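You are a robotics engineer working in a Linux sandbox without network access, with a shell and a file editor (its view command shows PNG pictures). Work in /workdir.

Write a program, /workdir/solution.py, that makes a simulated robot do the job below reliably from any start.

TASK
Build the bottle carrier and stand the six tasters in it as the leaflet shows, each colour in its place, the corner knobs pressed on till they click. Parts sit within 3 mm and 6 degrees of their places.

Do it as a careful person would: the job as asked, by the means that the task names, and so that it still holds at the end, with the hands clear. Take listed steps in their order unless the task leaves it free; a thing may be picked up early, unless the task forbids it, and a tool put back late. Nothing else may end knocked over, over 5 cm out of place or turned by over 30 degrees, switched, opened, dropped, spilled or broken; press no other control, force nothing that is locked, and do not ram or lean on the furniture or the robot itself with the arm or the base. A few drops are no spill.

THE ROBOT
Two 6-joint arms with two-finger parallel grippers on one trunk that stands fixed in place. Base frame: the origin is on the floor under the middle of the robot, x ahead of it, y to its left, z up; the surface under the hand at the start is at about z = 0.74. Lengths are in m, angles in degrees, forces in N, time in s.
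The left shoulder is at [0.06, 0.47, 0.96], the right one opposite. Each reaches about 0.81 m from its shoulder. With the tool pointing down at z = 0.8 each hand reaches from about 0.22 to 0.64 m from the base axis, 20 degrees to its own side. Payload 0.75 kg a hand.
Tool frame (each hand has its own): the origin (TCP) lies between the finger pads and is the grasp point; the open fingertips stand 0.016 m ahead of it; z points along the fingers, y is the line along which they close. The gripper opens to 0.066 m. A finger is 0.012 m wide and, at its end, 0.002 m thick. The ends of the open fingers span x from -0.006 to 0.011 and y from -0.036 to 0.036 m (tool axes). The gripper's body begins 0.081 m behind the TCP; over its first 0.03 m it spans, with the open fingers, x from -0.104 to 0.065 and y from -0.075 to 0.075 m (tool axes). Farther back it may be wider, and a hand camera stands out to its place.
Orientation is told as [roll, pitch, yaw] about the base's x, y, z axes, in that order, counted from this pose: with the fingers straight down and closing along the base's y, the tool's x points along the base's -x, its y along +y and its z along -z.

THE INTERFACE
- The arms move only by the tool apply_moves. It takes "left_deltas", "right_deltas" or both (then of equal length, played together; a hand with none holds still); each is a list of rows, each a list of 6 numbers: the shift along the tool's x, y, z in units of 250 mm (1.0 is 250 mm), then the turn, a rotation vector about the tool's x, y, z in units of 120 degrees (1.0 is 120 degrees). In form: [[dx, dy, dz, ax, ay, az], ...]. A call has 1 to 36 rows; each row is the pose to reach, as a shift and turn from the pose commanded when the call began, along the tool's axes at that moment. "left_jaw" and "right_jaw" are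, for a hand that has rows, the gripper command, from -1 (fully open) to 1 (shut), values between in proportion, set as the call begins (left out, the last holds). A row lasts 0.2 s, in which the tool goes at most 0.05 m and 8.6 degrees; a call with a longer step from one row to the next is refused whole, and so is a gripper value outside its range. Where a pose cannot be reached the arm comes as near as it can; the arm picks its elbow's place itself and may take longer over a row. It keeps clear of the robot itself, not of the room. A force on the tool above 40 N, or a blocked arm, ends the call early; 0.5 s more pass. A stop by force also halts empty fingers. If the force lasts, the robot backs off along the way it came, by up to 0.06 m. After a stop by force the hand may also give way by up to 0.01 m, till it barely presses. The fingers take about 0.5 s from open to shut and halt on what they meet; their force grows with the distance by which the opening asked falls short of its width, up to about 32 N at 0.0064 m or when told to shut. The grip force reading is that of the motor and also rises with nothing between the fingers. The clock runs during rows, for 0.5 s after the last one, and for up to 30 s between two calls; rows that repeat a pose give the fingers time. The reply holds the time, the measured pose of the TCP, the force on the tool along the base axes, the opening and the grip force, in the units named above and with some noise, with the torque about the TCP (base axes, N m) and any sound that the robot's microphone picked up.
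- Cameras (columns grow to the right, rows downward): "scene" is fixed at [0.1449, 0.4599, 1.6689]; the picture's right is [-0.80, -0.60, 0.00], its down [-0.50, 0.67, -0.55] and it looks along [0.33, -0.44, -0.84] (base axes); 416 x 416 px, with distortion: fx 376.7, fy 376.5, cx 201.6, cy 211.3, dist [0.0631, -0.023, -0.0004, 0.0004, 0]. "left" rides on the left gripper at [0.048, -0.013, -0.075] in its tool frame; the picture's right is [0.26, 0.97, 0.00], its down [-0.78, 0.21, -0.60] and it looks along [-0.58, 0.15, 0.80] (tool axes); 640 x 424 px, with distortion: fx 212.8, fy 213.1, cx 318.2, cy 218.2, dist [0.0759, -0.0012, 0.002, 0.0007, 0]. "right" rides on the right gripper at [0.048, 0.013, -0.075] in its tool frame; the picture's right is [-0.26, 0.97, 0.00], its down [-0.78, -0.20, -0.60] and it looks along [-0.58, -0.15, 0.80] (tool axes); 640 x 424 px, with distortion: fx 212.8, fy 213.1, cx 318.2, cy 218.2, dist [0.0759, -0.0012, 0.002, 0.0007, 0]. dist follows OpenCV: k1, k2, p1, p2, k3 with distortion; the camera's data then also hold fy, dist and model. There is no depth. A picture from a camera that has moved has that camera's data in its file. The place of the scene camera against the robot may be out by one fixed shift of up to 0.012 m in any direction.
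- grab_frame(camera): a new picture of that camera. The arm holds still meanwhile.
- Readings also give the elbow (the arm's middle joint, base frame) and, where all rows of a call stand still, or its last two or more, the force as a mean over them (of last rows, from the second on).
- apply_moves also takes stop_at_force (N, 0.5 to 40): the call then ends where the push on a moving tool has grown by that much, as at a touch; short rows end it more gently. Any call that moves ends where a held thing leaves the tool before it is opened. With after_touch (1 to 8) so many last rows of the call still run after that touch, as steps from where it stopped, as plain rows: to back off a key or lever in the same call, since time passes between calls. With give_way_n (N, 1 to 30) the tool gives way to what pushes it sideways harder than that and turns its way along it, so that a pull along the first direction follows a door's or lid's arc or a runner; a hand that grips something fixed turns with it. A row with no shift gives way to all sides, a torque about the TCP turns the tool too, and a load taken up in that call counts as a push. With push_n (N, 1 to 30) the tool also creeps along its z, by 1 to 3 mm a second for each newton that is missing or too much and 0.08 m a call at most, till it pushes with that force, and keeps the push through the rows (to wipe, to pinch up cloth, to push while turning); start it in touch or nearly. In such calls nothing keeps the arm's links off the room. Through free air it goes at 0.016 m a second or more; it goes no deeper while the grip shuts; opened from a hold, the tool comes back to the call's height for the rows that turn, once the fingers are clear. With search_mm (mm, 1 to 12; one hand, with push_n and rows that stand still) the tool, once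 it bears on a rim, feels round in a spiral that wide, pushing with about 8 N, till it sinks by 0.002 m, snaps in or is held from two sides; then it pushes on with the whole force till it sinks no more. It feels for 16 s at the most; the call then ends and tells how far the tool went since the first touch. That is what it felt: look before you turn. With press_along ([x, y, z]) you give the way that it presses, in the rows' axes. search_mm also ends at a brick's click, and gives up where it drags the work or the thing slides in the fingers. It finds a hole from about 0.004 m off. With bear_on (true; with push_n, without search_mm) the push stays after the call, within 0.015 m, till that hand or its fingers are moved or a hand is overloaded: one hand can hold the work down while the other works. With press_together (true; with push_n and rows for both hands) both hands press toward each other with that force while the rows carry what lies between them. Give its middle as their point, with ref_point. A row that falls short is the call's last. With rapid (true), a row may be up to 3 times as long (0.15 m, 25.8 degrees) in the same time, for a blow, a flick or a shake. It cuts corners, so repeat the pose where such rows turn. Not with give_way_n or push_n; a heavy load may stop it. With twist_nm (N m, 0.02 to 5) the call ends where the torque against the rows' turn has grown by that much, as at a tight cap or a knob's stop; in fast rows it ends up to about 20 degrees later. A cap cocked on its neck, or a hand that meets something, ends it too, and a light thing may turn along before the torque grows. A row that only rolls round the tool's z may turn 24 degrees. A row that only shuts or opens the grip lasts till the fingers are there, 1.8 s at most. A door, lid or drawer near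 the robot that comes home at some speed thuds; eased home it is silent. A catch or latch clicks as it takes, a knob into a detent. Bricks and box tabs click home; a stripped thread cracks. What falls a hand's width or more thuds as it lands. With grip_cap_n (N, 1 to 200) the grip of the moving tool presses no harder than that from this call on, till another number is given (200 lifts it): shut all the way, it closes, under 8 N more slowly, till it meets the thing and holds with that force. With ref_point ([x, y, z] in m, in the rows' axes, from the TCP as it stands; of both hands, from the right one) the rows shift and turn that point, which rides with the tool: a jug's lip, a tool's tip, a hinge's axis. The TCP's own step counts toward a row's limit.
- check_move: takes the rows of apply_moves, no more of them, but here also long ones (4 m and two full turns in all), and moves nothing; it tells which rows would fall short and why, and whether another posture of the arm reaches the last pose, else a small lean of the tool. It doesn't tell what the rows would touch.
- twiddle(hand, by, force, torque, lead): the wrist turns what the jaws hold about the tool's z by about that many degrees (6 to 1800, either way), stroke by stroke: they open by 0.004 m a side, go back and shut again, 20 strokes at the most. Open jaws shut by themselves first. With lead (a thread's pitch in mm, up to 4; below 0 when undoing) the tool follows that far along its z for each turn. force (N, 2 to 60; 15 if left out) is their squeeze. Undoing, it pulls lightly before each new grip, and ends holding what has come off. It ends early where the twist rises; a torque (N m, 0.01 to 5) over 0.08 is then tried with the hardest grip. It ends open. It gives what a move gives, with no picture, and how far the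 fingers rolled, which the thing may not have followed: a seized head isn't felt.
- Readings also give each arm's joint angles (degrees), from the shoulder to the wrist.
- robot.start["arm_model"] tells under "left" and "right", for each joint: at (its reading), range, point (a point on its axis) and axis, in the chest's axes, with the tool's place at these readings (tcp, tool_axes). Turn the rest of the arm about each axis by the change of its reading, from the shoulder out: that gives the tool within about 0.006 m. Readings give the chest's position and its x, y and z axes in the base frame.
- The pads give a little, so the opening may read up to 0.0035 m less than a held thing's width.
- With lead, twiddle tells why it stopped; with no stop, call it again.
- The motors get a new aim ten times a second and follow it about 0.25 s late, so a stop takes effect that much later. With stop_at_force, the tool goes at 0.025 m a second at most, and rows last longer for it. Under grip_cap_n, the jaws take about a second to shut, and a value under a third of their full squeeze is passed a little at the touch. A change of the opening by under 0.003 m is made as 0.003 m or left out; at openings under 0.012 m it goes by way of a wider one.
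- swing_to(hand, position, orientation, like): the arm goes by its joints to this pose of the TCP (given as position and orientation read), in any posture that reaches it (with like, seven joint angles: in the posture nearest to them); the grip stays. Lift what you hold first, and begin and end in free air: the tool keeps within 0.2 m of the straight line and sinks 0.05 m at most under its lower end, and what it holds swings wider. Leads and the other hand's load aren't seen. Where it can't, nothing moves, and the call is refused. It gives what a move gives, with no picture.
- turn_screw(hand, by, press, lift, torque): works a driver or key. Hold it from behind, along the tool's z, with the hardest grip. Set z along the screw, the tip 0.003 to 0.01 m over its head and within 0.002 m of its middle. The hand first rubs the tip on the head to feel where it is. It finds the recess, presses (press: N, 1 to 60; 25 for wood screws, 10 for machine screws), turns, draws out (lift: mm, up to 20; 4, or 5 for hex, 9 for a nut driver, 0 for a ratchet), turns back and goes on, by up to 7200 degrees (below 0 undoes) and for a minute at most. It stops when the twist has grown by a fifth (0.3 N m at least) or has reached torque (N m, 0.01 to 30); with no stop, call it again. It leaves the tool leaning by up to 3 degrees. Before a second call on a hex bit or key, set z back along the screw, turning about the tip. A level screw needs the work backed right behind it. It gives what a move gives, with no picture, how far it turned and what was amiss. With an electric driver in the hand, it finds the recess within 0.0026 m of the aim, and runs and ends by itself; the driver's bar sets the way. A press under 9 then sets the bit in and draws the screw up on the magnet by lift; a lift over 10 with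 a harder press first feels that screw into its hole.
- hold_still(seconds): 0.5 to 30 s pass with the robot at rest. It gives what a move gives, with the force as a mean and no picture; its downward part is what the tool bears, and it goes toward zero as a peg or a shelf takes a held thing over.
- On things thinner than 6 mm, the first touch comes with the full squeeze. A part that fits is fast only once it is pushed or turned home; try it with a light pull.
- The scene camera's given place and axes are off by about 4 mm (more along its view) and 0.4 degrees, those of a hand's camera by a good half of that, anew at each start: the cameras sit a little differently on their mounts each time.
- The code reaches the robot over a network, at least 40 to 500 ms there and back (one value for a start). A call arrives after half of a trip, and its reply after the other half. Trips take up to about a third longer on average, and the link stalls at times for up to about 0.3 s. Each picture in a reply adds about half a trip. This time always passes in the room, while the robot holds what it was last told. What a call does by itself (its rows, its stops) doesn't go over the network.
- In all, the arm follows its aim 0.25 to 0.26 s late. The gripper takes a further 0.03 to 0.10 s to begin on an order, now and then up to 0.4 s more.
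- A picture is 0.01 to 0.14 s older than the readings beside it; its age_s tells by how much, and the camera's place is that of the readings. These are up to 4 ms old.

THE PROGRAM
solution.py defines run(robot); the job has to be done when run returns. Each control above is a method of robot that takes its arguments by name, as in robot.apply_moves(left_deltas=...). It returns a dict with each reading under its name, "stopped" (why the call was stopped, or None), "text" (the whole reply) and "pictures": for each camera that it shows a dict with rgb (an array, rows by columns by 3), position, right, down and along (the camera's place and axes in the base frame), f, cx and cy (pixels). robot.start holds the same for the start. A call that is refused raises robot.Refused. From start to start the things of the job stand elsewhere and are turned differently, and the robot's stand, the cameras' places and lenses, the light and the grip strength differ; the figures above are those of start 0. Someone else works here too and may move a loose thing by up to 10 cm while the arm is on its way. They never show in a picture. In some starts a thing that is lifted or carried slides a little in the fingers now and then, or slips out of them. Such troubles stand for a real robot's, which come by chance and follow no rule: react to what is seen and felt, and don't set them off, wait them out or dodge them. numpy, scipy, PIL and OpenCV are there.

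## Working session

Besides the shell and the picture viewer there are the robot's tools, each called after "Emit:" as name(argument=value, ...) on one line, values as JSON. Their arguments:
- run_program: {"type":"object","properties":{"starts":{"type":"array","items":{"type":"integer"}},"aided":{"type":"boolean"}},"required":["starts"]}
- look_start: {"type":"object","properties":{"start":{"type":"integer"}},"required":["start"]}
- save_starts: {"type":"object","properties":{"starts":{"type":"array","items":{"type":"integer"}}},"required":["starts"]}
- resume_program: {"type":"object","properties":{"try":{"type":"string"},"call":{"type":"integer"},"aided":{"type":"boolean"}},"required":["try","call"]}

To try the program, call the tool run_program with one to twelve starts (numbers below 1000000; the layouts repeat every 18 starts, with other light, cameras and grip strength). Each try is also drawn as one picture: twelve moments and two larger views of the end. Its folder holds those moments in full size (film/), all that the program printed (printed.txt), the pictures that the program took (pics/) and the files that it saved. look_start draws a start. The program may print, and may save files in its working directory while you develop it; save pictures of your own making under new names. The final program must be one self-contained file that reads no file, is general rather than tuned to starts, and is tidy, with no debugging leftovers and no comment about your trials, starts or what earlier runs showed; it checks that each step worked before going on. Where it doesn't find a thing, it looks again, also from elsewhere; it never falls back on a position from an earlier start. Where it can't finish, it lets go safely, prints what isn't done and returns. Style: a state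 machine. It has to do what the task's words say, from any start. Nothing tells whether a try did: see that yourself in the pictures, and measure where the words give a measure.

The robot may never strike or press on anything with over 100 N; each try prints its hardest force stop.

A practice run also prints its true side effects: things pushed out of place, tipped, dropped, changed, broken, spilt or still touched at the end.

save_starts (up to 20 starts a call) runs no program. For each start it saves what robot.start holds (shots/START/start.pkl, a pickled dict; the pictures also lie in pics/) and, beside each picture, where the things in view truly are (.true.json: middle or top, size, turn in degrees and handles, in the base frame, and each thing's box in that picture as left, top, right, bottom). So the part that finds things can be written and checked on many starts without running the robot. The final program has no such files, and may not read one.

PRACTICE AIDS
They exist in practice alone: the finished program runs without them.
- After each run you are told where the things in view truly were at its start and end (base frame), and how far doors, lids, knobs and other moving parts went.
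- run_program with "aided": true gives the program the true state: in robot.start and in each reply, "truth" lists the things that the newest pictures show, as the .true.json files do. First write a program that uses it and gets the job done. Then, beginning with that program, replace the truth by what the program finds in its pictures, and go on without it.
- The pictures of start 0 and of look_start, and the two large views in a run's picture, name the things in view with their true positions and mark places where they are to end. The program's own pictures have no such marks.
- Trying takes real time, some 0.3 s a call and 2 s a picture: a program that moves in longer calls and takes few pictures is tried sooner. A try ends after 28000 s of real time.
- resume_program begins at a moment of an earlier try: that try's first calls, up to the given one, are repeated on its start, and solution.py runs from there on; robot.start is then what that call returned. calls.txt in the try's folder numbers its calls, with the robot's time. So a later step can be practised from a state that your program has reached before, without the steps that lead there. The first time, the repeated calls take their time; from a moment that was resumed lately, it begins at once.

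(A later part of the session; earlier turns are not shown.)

View /workdir/v/a.png

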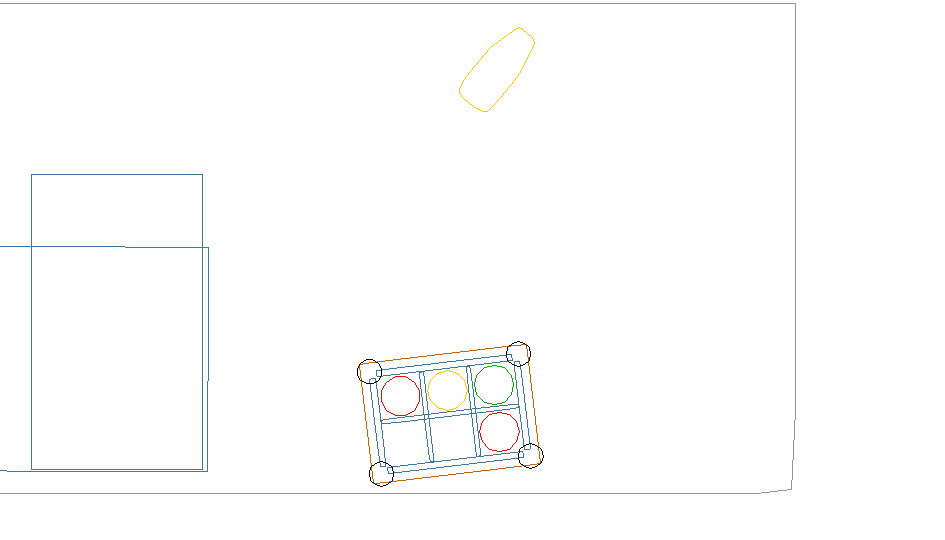

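```bash
cd /workdir; ls; ls dev dev/src; wc -l dev/src/*.py
```

```text
__pycache__
dev
pics
runs
shots
solution.py
start0
v
dev:
_state.py
a1.py
a2.py
a3.py
a4.py
a5.py
a6.py
a7.py
a8.py
a9.py
arm.py
b1.py
b2.py
build.sh
c1.py
c2.py
carve.py
chk.py
e1.py
e2.py
ed.py
f1.py
f2.py
f3.py
f4.py
fits2.pkl
g.npy
hook.py
k1.py
k2.py
k3.py
k4.py
k5.py
k6.py
kin.py
lib.py
m1.py
m2.py
m3.py
mk.py
o1.py
obs.py
plot.py
r1.py
r2.py
rackshots.pkl
retry.py
s1.py
s2.py
s3.py
said.sh
show.py
slides.py
src
stat.py
stuck0.pkl
stuck1.pkl
stuck10.pkl
stuck2.pkl
stuck3.pkl
stuck4.pkl
stuck5.pkl
stuck6.pkl
stuck9.pkl
t1.py
t2.py
t3.py
t4.py
t5.py
t6.py
t7.py
t8.py
t9.py
t_a.py
t_b.py
t_base.py
t_bevel.py
t_c.py
t_fb.py
t_find.py
t_hand.py
t_knob.py
t_l.py
t_m.py
t_plan.py
t_plan2.py
t_plan3.py
t_stuck.py
util.py
v1.py
v_knob.py
vis.py
w0.pkl
w1.pkl
w10.pkl
w11.pkl
w13.pkl
w14.pkl
w15.pkl
w16.pkl
w17.pkl
w2.pkl
w3.pkl
w4.pkl
w5.pkl
w6.pkl
w7.pkl
w8.pkl
w9.pkl
x_all.py
x_boards.py
x_drag.py
x_knob.py
x_peck.py
x_r.py
x_survey.py

dev/src:
10_geometry.py
20_shapes.py
30_vision.py
40_arm.py
50_calibration.py
60_finding.py
70_planning.py
80_job.py
   106 dev/src/10_geometry.py
   224 dev/src/20_shapes.py
   219 dev/src/30_vision.py
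   274 dev/src/40_arm.py
    70 dev/src/50_calibration.py
   257 dev/src/60_finding.py
   349 dev/src/70_planning.py
   623 dev/src/80_job.py
  2122 total
```

```bash
cd /workdir; cat dev/src/80_job.py
```

```text
# ---------------------------------------------------------------- the job

# Points of the table to look at, as (x, y, yaw of the hand in degrees).
SURVEY = {"left": [(0.35, 0.33, 0), (0.56, 0.33, 0), (0.48, 0.36, -90), (0.50, 0.14, -90), (0.55, 0.10, -10),
                   (0.34, 0.10, -10)],
          "right": [(0.31, -0.32, 0), (0.47, -0.32, 0), (0.62, -0.32, 0), (0.56, -0.37, 90), (0.38, -0.37, 70),
                    (0.47, -0.20, 90), (0.56, -0.06, 100), (0.61, -0.14, 10), (0.46, -0.10, 10), (0.31, -0.10, 10),
                    (0.40, -0.12, -80)]}
# Views of the base that exercise the wrist, as (distance, yaw from outward, lean, sway), the last three in degrees.
GAUGING = [(0.20, 0, 0, 0), (0.16, 75, 0, 15), (0.17, 145, 10, 0), (0.14, 20, 30, -15), (0.16, -75, 0, -15),
           (0.14, -130, 10, 10)]
# Views that show the base even if it has been moved.
SEEKING = [(0.20, 60, 0, 0), (0.20, 0, 10, 0)]
# Slanting views, which show how high a part sits.
CHECKING = [(0.13, 30, 25, -25), (0.13, -30, 25, 25)]
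MOST_TROUBLES, MOST_LEGS = 14, 70


class Job:
    """The state machine: each state is a method that returns the next one."""

    def __init__(self, robot):
        self.left, self.right = self.arms = [Arm(robot, "left"), Arm(robot, "right")]
        self.calibration, self.scene = Calibration(self.arms), Scene()
        self.views, self.base_placed, self.unclicked = {}, False, 0
        self.surveys = self.vain_surveys = self.drags = self.legs = self.troubles = self.attempts = 0
        self.leg = self.goal = self.offset = self.in_hand = self.watcher = None
        # The state that a thing which has been let go in its place still has to pass.
        self.pending = None

    def step(self, state):
        """Runs one state and returns the next."""
        try:
            return state()
        except Exception as trouble:
            print(f"{state.__name__}: {trouble}")
            self.troubles += 1
            if state == self.finish:
                return None
            return self.recover if self.troubles < MOST_TROUBLES + 3 else self.finish

    @property
    def giving_up(self):
        return self.troubles >= MOST_TROUBLES or self.legs > MOST_LEGS

    # ---- looking

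    def park(self, arm):
        if distance(arm.tool(), arm.parking) > 0.02:
            arm.travel(arm.parking)

    def other(self, arm):
        return self.left if arm is self.right else self.right

    def use(self, arm):
        """Takes the other arm out of the way."""
        self.watcher = None
        self.park(self.other(arm))
        return arm

    def pictures(self, arm, poses):
        shots = []
        for pose in poses:
            if pose is not None:
                self.use(arm).travel(pose)
                shots.append(arm.picture())
        return shots

    def look_round(self, arm, point, views):
        outward = np.arctan2(*(point - arm.shoulder)[1::-1])
        return self.pictures(arm, [arm.viewpoint(point, away, outward + yaw * DEG, lean * DEG, sway * DEG)
                                   for away, yaw, lean, sway in views])

    def gauge(self, arm, shots=()):
        """Calibrates the arm on the base, with some close views and the given pictures."""
        calibration, earlier = self.calibration, list(self.calibration.sightings)
        close = self.look_round(arm, calibration.base[:3, 3] + 0.03 * UP, GAUGING)
        for shot in close:
            found = fit_base_loosely(shot, [calibration.base])
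            if found.score > 0.75 and found.count > 150 and upright(found.pose):
                calibration.see_base(shot, found)
                calibration.update()
        calibration.sightings = list(earlier)
        for shot in [*close, *shots]:
            found = fit(BASE, calibration.base, [shot], spread(4, 1), (5, 3, 2, 2))
            if found.score > 0.75 and found.count > 150:
                calibration.see_base(shot, found)
        calibration.update()
        self.scene.base.put(calibration.base)
        if len(calibration.sightings) < len(earlier) + 2:
            raise Trouble(f"the {arm.side} camera doesn't show the base clearly")
        return close

    def fit_carrier(self, shots, doubt=spread((8, 8, 0.7), (0.2, 0.2, 3)), finder=None):
        """The base with what is in it, near where it should be unless another finder is given."""
        scene, base = self.scene, self.scene.base
        others = scene.others(base, *scene.load_of(base), self.thing if self.holding else None)
        if self.holding:
            others.append((self.thing.shape, self.arm.tool() @ self.in_hand))
        if finder:
            return finder(scene.laden(base), base.pose, shots, others)
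        return refit(scene.laden(base), base.pose, shots, doubt, others, 0.65)

    def find_carrier(self, shots):
        """Corrects the base's pose by the pictures."""
        found = self.fit_carrier(shots)
        if found.score < (0.42 if distance(found.pose, self.scene.base.pose) < 2 * MM else 0.5):
            raise Trouble("the base isn't where it was")
        self.scene.base.put(found.pose)
        return found

    def seek_carrier(self, arm):
        """Finds the base from above, also where it has been moved; returns the last picture."""
        base = self.scene.base
        shots = self.look_round(arm, base.pose[:3, 3] + 0.04 * UP, SEEKING)
        near = self.fit_carrier(shots)
        elsewhere = self.fit_carrier(shots, finder=find_moved) if near.score < 0.62 else near
        if elsewhere.score > max(near.score + 0.08, 0.5):
            base.put(elsewhere.pose)
            self.base_placed = bool(self.scene.load_of(base))
            shots = self.look_round(arm, base.pose[:3, 3] + 0.04 * UP, SEEKING)
        self.find_carrier(shots)
        return shots[-1]

    def align(self, shot):
        """Sets a picture's camera right by the base in it; tells whether that shows clearly."""
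        found = self.fit_carrier([shot], spread(3, 0.7))
        if found.score > 0.5:
            shot.correction = self.scene.base.pose @ inverse(found.pose)
        return found.score > 0.5

    def find_again(self, thing, shots):
        """Corrects the pose of a thing that should be about where it was."""
        scene, doubt = self.scene, spread((6, 6, 2 if upright(thing.pose) else 6), (3, 3, 0.01))
        if thing.bearer is scene.rack:
            scene.rack.put(refit(scene.laden(scene.rack), scene.rack.pose, shots, spread((8, 8, 1), (0.3, 0.3, 2))).pose)
            doubt = spread((3, 0.7, 0.4), (2, 0.3, 0.7))
        elif thing.bearer is scene.base:
            self.find_carrier(shots)
            doubt = spread(0.6, (0.5, 0.5, 0.01))
        elif thing.shape in BOARDS:
            doubt = spread((4, 4, 0.4), (0.5, 0.3, 3))
        found = refit(thing.shape, thing.pose, shots, doubt, scene.others(thing), 0.6)
        if found.score < 0.45 or found.count < 20:
            raise Trouble(f"the {thing.name} isn't where it was")
        thing.put(found.pose, thing.bearer)
        return found

    def find_slab(self, slab, shots, seek):
        """Finds the rack or the tray; once known, it counts as moved only where the pictures clearly say so."""
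        if slab.pose is None:
            found = seek()
            if found.score < 0.55:
                raise Trouble(f"the {slab.name} doesn't show")
        else:
            shape = self.scene.laden(slab)
            found = fit(shape, slab.pose, clearest(shots, shape, slab.pose, 6), spread((3, 3, 1), 0.3))
            elsewhere = seek() if found.score < 0.55 else found
            if elsewhere.score > max(found.score + 0.2, 0.6) and distance(elsewhere.pose, slab.pose) < 0.13:
                found = elsewhere
        slab.put(found.pose)

    def find_in_hand(self, shots, margin):
        found = fit_held(self.thing.shape, self.in_hand, shots, self.scene.others(self.thing), margin)
        self.in_hand = found.pose
        return found

    def observe(self, margin=0.12):
        """Looks at the held thing and at the base under it; tells whether the thing has moved in the fingers."""
        if not self.gripping:
            raise Trouble(f"the {self.thing.name} has left the fingers")
        shots, before = [self.arm.picture()], self.in_hand
        self.find_carrier(shots)
        if self.watcher:
            side = self.watcher.picture()
            side.screens = [(HAND_BULK, self.arm.tool())]
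            if self.align(side):
                shots, margin = shots + [side], 0.03
        self.find_in_hand(shots, margin)
        ends = np.array([[-1, 0, -1], [1, 0, -1]]) * self.thing.shape.half
        return np.linalg.norm(carry(self.in_hand, ends) - carry(before, ends), axis=1).max() > 2.5 * MM

    # ---- the thing being moved, and its place

    @property
    def thing(self):
        return self.leg.thing

    @property
    def arm(self):
        return self.leg.arm

    @property
    def holding(self):
        return self.in_hand is not None

    @property
    def gripping(self):
        """Whether the fingers stand as far apart as the thing is wide."""
        return max(self.leg.grip.width - 4 * MM, 1.5 * MM) < self.arm.opening < self.leg.grip.width + 2 * MM

    @property
    def fitting(self):
        return fitting_of(self.thing.shape)

    @property
    def foot(self):
        """The middle of the held thing's underside, in the tool frame."""
        return self.in_hand @ shift(z=-self.thing.shape.half[Z])

    @property
    def seat(self):
        """The held thing's pose in its place."""
        return self.scene.base.pose @ self.goal

    @property
    def entry(self):
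        """The held thing's pose as it meets the mouth of its place."""
        return self.seat @ shift(z=self.fitting.rim + self.thing.shape.half[Z] - self.goal[Z, 3]) @ self.offset

    @property
    def entered(self):
        """Whether both ends of the held thing are in the mouth of its place."""
        miss = gap(self.entry, self.arm.tool() @ self.in_hand)
        return np.hypot(*miss[:2]) < 8 * MM and abs(miss[5]) < 10 * DEG and self.height_over(self.entry).max() < -3 * MM

    @property
    def well_held(self):
        """Whether the thing can go to its place as it now sits in the fingers."""
        tools = np.array([self.inspection, self.entry @ inverse(self.in_hand), self.seat @ inverse(self.in_hand)])
        slid = gap(self.leg.grip.hold @ PAD, inverse(self.in_hand) @ PAD)
        return self.arm.leeway(tools, POSSIBLE).min() > 3 * DEG and slid[Z] > -11 * MM and abs(slid[4]) < 18 * DEG

    @property
    def inspection(self):
        """A tool pose near the entry at which the held thing shows against the plain floor of the base."""
        aside = 0.022 if self.thing.shape in BOARDS else 0
        return self.arm.raised(self.entry @ shift(aside) @ inverse(self.in_hand), self.fitting.lift + 8 * MM)

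    def height_over(self, pose):
        """How much higher than at the pose the two ends of the held thing's underside are."""
        half = self.thing.shape.half
        ends = np.array([[-half[X], 0, -half[Z]], [half[X], 0, -half[Z]]])
        return carry(inverse(pose) @ self.arm.tool() @ self.in_hand, ends)[:, Z] + half[Z]

    def follow_leg(self, leg):
        self.leg, self.legs = leg, self.legs + 1
        self.goal, self.offset = inverse(self.scene.base.pose) @ leg.end, np.eye(4)

    def plan_on(self, grip):
        """Finds a new way for the thing that is held in this grip; returns the state that begins it."""
        arm, thing, scene = self.arm, self.thing, self.scene
        thing.put(arm.tool() @ self.in_hand)
        rests, arms = scene.rests(thing), [arm, self.other(arm)]
        goals = scene.goals_for(thing) if self.base_placed and not self.giving_up else []
        leg = (thing.shape in BOARDS and scene.route(arms, thing, goals, (), grip) or scene.route(arms, thing, goals, rests, grip)
               or scene.route(arms, thing, [(pose, None) for pose in rests], (), grip))
        if not leg:
            raise Trouble(f"there is no way on with the {thing.name}")
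        self.follow_leg(leg)
        return self.bring if leg.place else self.set_down

    def try_again(self, complaint):
        """Counts a failed attempt, and shifts the next one a little in case the pictures mislead."""
        self.attempts += 1
        if self.attempts % 9 == 0:
            raise Trouble(complaint)
        self.offset = shift(*CHANCE.uniform(-1, 1, 2) * min(self.attempts - 1, 5) * 0.3 * MM)
        return self.inspect

    def grasp(self):
        """Shuts the fingers, and tells whether the thing is between them."""
        self.arm.jaws(0)
        return self.gripping

    def take_up(self, in_hand):
        """From now on the thing is held, at this pose in the tool frame."""
        self.in_hand, self.arm.load, self.arm.clicked = in_hand, [carry(in_hand, self.thing.shape.skin)], False
        self.thing.put(self.thing.pose)

    def let_go(self):
        self.in_hand, self.arm.load = None, []
        self.arm.jaws(opening_for(self.leg.grip))

    def withdraw(self, arm):
        """Lifts the empty hand clear of everything and opens it."""
        arm.follow(arm.way_up(arm.tool(), 0.012), learn=False)
        arm.jaws(OPEN)

    # ---- states: getting ready

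    def start(self):
        for arm in self.arms:
            arm.swing(arm.solve(arm.parking))
        return self.survey

    def survey(self):
        """Takes pictures of the whole table, from other places each time."""
        for arm in self.arms:
            spots = SURVEY[arm.side] + CHANCE.uniform(-1, 1, (len(SURVEY[arm.side]), 3)) * (0.03, 0.03, 30) * bool(self.surveys)
            self.views[arm] = self.pictures(arm, [arm.viewpoint(np.array([x, y, TABLE]), 0.25, yaw * DEG)
                                                  for x, y, yaw in spots])
        self.surveys += 1
        return self.take_stock if self.scene.load_of(self.scene.base) else self.calibrate

    def calibrate(self):
        """Finds the bare base, and lets both arms learn their errors on it."""
        calibration, shots = self.calibration, self.views[self.left]
        for arm in self.arms:
            if arm not in calibration.fingers:
                calibration.see_fingers(self.views[arm])
        base = find_base(shots)
        for guess in slab_guesses(shots, BASE, ("base",)):
            if base is None:
                base = find_base(self.look_round(self.left, guess[:3, 3], GAUGING[::3]))
        if base is None:
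            raise Trouble("the base doesn't show")
        calibration.new_spot(base)
        for arm in self.arms:
            self.views[arm] += self.gauge(arm, self.views[arm])
        self.base_placed = False
        return self.take_stock

    def take_stock(self):
        """Finds all the things in the pictures of the last survey."""
        scene, left, right = self.scene, self.views[self.left], self.views[self.right]
        scene.outline = table_outline(left + right)
        self.find_slab(scene.rack, left, lambda: find_rack(left, scene.laden(scene.rack)))
        self.find_slab(scene.tray, right, lambda: find_tray(right, [(RACK, scene.rack.pose), (BASE, scene.base.pose)]))
        if scene.load_of(scene.base):
            self.seek_carrier(self.left)
        for thing in [thing for thing in scene.loose if thing.shape not in BOARDS]:
            views = open_views(left + right, thing.shape, thing.pose, scene.others(thing, scene.tray), 4)
            found = fit(thing.shape, thing.pose, views, spread(3, (3, 3, 0.01)), others=scene.others(thing))
            if found.score < 0.55 or thing.shape is BOTTLE and colour_of(found.pose, views) != thing.name:
                scene.things.remove(thing)
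        for shots in (right, right + left):
            scene.things += [Thing(colour_of(bottle.pose, shots), bottle.pose)
                             for bottle in find_bottles(shots, scene.others(), scene.lacking(BOTTLE))]
            scene.things += [Thing("knob", knob.pose)
                             for knob in find_knobs(shots, scene.others(), scene.outline, scene.lacking(KNOB))]
        for thing in scene.loose:
            if not thing.bearer:
                scene.set_free(thing, thing.pose)
        complete = sorted(thing.name for thing in scene.loose) == sorted(place.name for place in scene.vacant)
        self.vain_surveys = 0 if complete else self.vain_surveys + 1
        return self.survey if 0 < self.vain_surveys < 3 else self.choose

    def place_base(self):
        """Draws the base by a post to where both arms can work on it; first takes things out of its way."""
        scene = self.scene
        path, blocking = scene.base_path(self.left, self.right)
        leg = scene.way_aside(self.arms, blocking, [(BASE, pose) for pose in path[::3]])
        if leg:
            self.follow_leg(leg)
            return self.pick
        if len(path) == 1 or self.drags > 3:
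            if (scene.base.pose[:3, 3] - self.right.shoulder) @ scene.base.pose[:3, Y] < 0:
                scene.base.put(scene.base.pose @ turn(Z, np.pi))
            self.base_placed = True
            return self.choose
        arm, hold = scene.drag_hold(self.arms, path)
        self.use(arm).jaws(DRAG_OPENING)
        arm.travel(shift(z=0.035) @ scene.base.pose @ hold)
        self.find_carrier([arm.picture()])
        arm.line(scene.base.pose @ hold, pace=0.01)
        if not 0.016 < arm.jaws(0) < 0.022:
            raise Trouble("the fingers missed the base's post")
        self.drags += 1
        arm.follow(arm.solve(path @ hold))
        self.calibration.new_spot(arm.tool() @ inverse(hold))
        arm.jaws(DRAG_OPENING)
        self.withdraw(arm)
        for arm in self.arms[::-1]:
            self.gauge(arm)
        return self.place_base

    # ---- states: moving one thing

    def choose(self):
        """Picks the next thing, where it goes and how it gets there."""
        if self.giving_up or not (self.pending or self.scene.vacant):
            return self.finish
        if self.pending:
            return self.pending
        if not self.base_placed:
            return self.place_base
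        self.follow_leg(self.scene.next_leg(self.arms))
        self.attempts = 0
        return self.pick

    def pick(self):
        arm, thing, grip = self.use(self.arm), self.thing, self.leg.grip
        hold = inverse(thing.pose) @ self.leg.start @ grip.hold
        arm.jaws(opening_for(grip))
        arm.travel(arm.raised(thing.pose @ hold, 0.07))
        shots = [arm.picture()]
        self.find_again(thing, shots)
        arm.line(arm.raised(thing.pose @ hold, 0.028))
        shots.append(arm.picture())
        self.find_again(thing, shots[1:])
        self.find_again(thing, shots)
        if thing.shape is BOTTLE and colour_of(thing.pose, shots) not in (thing.name, None):
            raise Trouble(f"this is no {thing.name}")
        self.scene.failed.append(thing.pose @ hold)
        for higher in (0, 2.5 * MM) if thing.bearer is self.scene.rack else (0,):
            arm.settle(shift(z=higher) @ thing.pose @ hold, 1.2 * MM)
            if self.grasp():
                break
            arm.jaws(opening_for(grip))
        else:
            raise Trouble(f"the fingers missed the {thing.name}")
        self.scene.failed.pop()
        self.take_up(between_pads(inverse(arm.tool()) @ thing.pose @ hold @ inverse(grip.hold)))
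        if self.leg.place and self.entered:
            return self.lower
        arm.line(arm.raised(arm.tool(), 0.02), pace=0.01)
        return self.bring if self.leg.place else self.set_down

    def set_down(self):
        """Sets the thing down on a free spot."""
        arm, thing, end = self.use(self.arm), self.thing, self.leg.end
        arm.travel(arm.raised(end @ inverse(self.in_hand), 0.025))
        self.find_in_hand([arm.picture()], 0.03)
        arm.line(shift(z=-1.5 * MM) @ end @ inverse(self.in_hand), pace=0.005, learn=False)
        self.let_go()
        if thing.shape is KNOB:
            end = shift(*end[:2, 3], self.scene.floor(end[:3, 3]) + KNOB.half[Z])
        thing.put(end)
        self.withdraw(arm)
        self.find_again(thing, self.look_round(arm, thing.pose[:3, 3], GAUGING[3:4]))
        self.scene.set_free(thing, thing.pose)
        return self.choose

    def bring(self):
        """Carries the thing to above its place; the other arm comes to watch a board from the side."""
        self.use(self.arm).travel(self.inspection)
        if self.thing.shape in BOARDS:
            tools = [self.inspection, shift(z=0.04) @ self.inspection, self.seat @ inverse(self.in_hand)]
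            lookout = self.scene.lookout(self.other(self.arm), self.seat, tools)
            if lookout is not None:
                self.watcher = self.other(self.arm)
                self.watcher.travel(lookout)
        return self.inspect

    def inspect(self):
        """Lifts the thing out of its place, levelled lest it jam, and measures how it sits in the fingers."""
        arm = self.arm
        if self.entered and self.well_held:
            arm.line(self.entry @ shift(z=self.height_over(self.entry).max() + MM) @ inverse(self.in_hand), learn=False)
        rise = self.fitting.lift + 8 * MM - self.height_over(self.entry).mean()
        if rise > 6 * MM:
            arm.line(shift(z=rise) @ arm.tool(), learn=False)
        if self.well_held:
            if distance(arm.tool(), self.inspection) > 6 * MM:
                arm.line(self.inspection)
            self.observe(-1)
        if self.well_held:
            return self.aim
        return self.regrip if self.thing.shape in BOARDS else self.reroute

    def aim(self):
        """Poises the thing over the mouth of its place."""
        arm, fitting = self.arm, self.fitting
        for _ in range(4):
            arm.take_aim(self.entry @ inverse(self.in_hand), self.foot, fitting.tolerance, fitting.lift)
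            if self.observe():
                return self.try_again(f"the {self.thing.name} keeps moving in the fingers")
            if arm.poised(self.entry @ inverse(self.in_hand), self.foot, 1.7 * fitting.tolerance):
                break
        return self.dip

    def dip(self):
        """Sets the thing into the mouth of its place, and makes sure that no end sits up on the rim."""
        arm = self.arm
        arm.dip(self.height_over(self.entry).mean() + 10 * MM, self.foot)
        self.observe(0.06)
        if self.entered and self.thing.shape is KNOB:
            return self.lower
        if self.entered:
            arm.line(self.entry @ shift(z=-22 * MM) @ inverse(self.in_hand), pace=0.004, learn=False)
            self.observe()
            if self.height_over(self.entry).max() < -12 * MM:
                return self.lower
        return self.try_again(f"the {self.thing.name} doesn't enter its place")

    def lower(self):
        """Lets the thing down till it stands on its seat; eases it up and down again where it catches."""
        arm, fitting = self.arm, self.fitting
        for _ in range(4):
            for beyond in (1.5 * MM, 3.5 * MM):
                arm.line(shift(z=-beyond) @ self.seat @ inverse(self.in_hand), pace=0.004, learn=False)
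                if self.height_over(self.seat).mean() < fitting.proud + 0.3 * MM:
                    break
            self.observe(0.2)
            heights = self.height_over(self.seat)
            if heights.mean() < fitting.drop and heights.max() < fitting.drop + 3 * MM:
                self.let_go()
                self.thing.put(self.seat, self.scene.base, self.leg.place)
                self.pending = self.press if self.thing.shape is KNOB else self.check
                return self.pending
            arm.line(shift(z=heights.max() + 5 * MM) @ self.seat @ inverse(self.in_hand), learn=False)
            self.observe(0.2)
        return self.try_again(f"the {self.thing.name} doesn't go down")

    def press(self):
        """Presses the knob with the shut fingertips, harder and harder till it clicks."""
        arm, knob = self.use(self.arm), self.thing
        turned = (knob.pose @ self.leg.grip.hold)[:3, :3]
        tip = shift((4.75 - 3 * np.sign(turned[Z, X]) * (abs(turned[Z, X]) > 0.1)) * MM, 0, 15.5 * MM)

        def over_knob(height):
            return frame(turned, knob.pose[:3, 3] + (KNOB.half[Z] + MM + height) * UP) @ inverse(tip)

        for _ in range(3):
            if arm.clicked:
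                break
            if distance(arm.tool(), over_knob(0)) > 0.04:
                arm.travel(over_knob(0.02))
            arm.line(shift(z=(over_knob(9 * MM) @ tip - arm.tool() @ tip)[Z, 3]) @ arm.tool(), pace=0.01, learn=False)
            arm.jaws(0)
            found = self.fit_carrier([arm.picture()])
            if found.score > 0.5:
                self.scene.base.put(found.pose)
            arm.settle(over_knob(5 * MM), 1.5 * MM)
            arm.line(over_knob(-1.5 * MM), pace=0.004, learn=False)
            joints = arm.joints
            for force in range(10, 31, 4):
                arm.press(joints, -force * UP, tip)
                if arm.clicked or distance(arm.tool() @ tip, over_knob(0) @ tip) > 9 * MM:
                    break
            arm.press(joints, 0 * UP, tip)
        self.pending = self.check
        return self.check

    def check(self):
        """Looks whether the thing sits where it belongs; if not, it counts as loose again."""
        arm, thing, scene = self.use(self.arm), self.thing, self.scene
        self.withdraw(arm)
        shots = self.look_round(arm, thing.pose[:3, 3], CHECKING)
        self.find_carrier(shots)
        for shot in shots:
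            self.align(shot)
        found = find_seated(thing.shape, thing.pose, shots, scene.others(thing))
        miss, self.pending = gap(thing.pose, found.pose), None
        if found.score < 0.38 and not arm.clicked:
            thing.put(thing.pose)
            raise Trouble(f"the {thing.name} doesn't show in its place")
        if (miss[Z] > 2.5 * MM or np.linalg.norm(miss[3:]) > 5 * DEG) and not arm.clicked:
            thing.put(found.pose, scene.base)
        elif thing.shape is KNOB and not arm.clicked:
            self.unclicked += 1
        return self.choose

    # ---- states: after trouble, and at the end

    def recover(self):
        """Gets the hands clear; goes on with a thing that is still held, or else looks at everything anew."""
        if self.holding and not self.grasp():
            self.let_go()
        if self.holding:
            return self.reroute
        for arm in self.arms:
            arm.jaws(min(arm.opening + 10 * MM, OPEN))
            self.withdraw(arm)
            arm.swing(arm.joints)
        if self.leg and self.thing in self.scene.loose and self.thing.shape not in BOARDS:
            self.scene.things.remove(self.thing)
        return self.finish if self.giving_up else self.survey

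    def reroute(self):
        """Looks for the base again, and plans anew for the held thing as it now sits in the fingers."""
        arm = self.use(self.arm)
        arm.follow(arm.way_up(arm.tool(), 0.012), learn=False)
        shot = arm.picture() if self.giving_up else self.seek_carrier(arm)
        if self.thing.shape in BOARDS:
            return self.regrip
        self.find_in_hand([shot], 0.03)
        return self.plan_on(Grip(inverse(self.in_hand), self.leg.grip.width, 0))

    def regrip(self):
        """Stands the held board down so that it comes level, and takes a new grip without leaving it."""
        arm, thing, grip = self.use(self.arm), self.thing, self.leg.grip
        tool = self.scene.stand(arm, thing, grip)
        if tool is None:
            return self.plan_on(Grip(inverse(self.in_hand), grip.width, 0))
        level = inverse(shift(*(inverse(self.in_hand) @ PAD - grip.hold @ PAD)[:3, 3]) @ grip.hold)
        standing = tool @ inverse(grip.hold) @ inverse(level)
        arm.load = [carry(self.in_hand, thing.shape.skin)]
        arm.travel(arm.raised(standing, TABLE + 0.035 - carry(standing, arm.load[0])[:, Z].min()))
        arm.line(shift(z=-2 * MM) @ standing, pace=0.004, learn=False)
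        thing.put(shift(z=max(arm.tool()[Z, 3] - standing[Z, 3], 0)) @ standing @ level)
        arm.jaws(grip.width + 7 * MM)
        arm.settle(thing.pose @ grip.hold, 1.5 * MM)
        if not self.grasp():
            raise Trouble(f"the fingers missed the {thing.name}")
        self.take_up(between_pads(inverse(arm.tool()) @ thing.pose))
        arm.line(arm.raised(arm.tool(), 0.02), pace=0.01)
        return self.plan_on(grip)

    def finish(self):
        """Tells what isn't done, lets go of anything that is still held and takes the hands clear."""
        for place in self.scene.vacant:
            print(f"not done: the {place.name} of step {place.step}")
        if self.pending:
            print(f"not done: making sure of the last {self.thing.name}")
        if self.unclicked:
            print(f"not done: {self.unclicked} of the knobs didn't click")
        if self.holding:
            self.arm.touch_down()
            self.let_go()
        for arm in self.arms:
            self.park(arm)
        return None


def run(robot):
    job = Job(robot)
    state = job.start
    while state:
        state = job.step(state)
```

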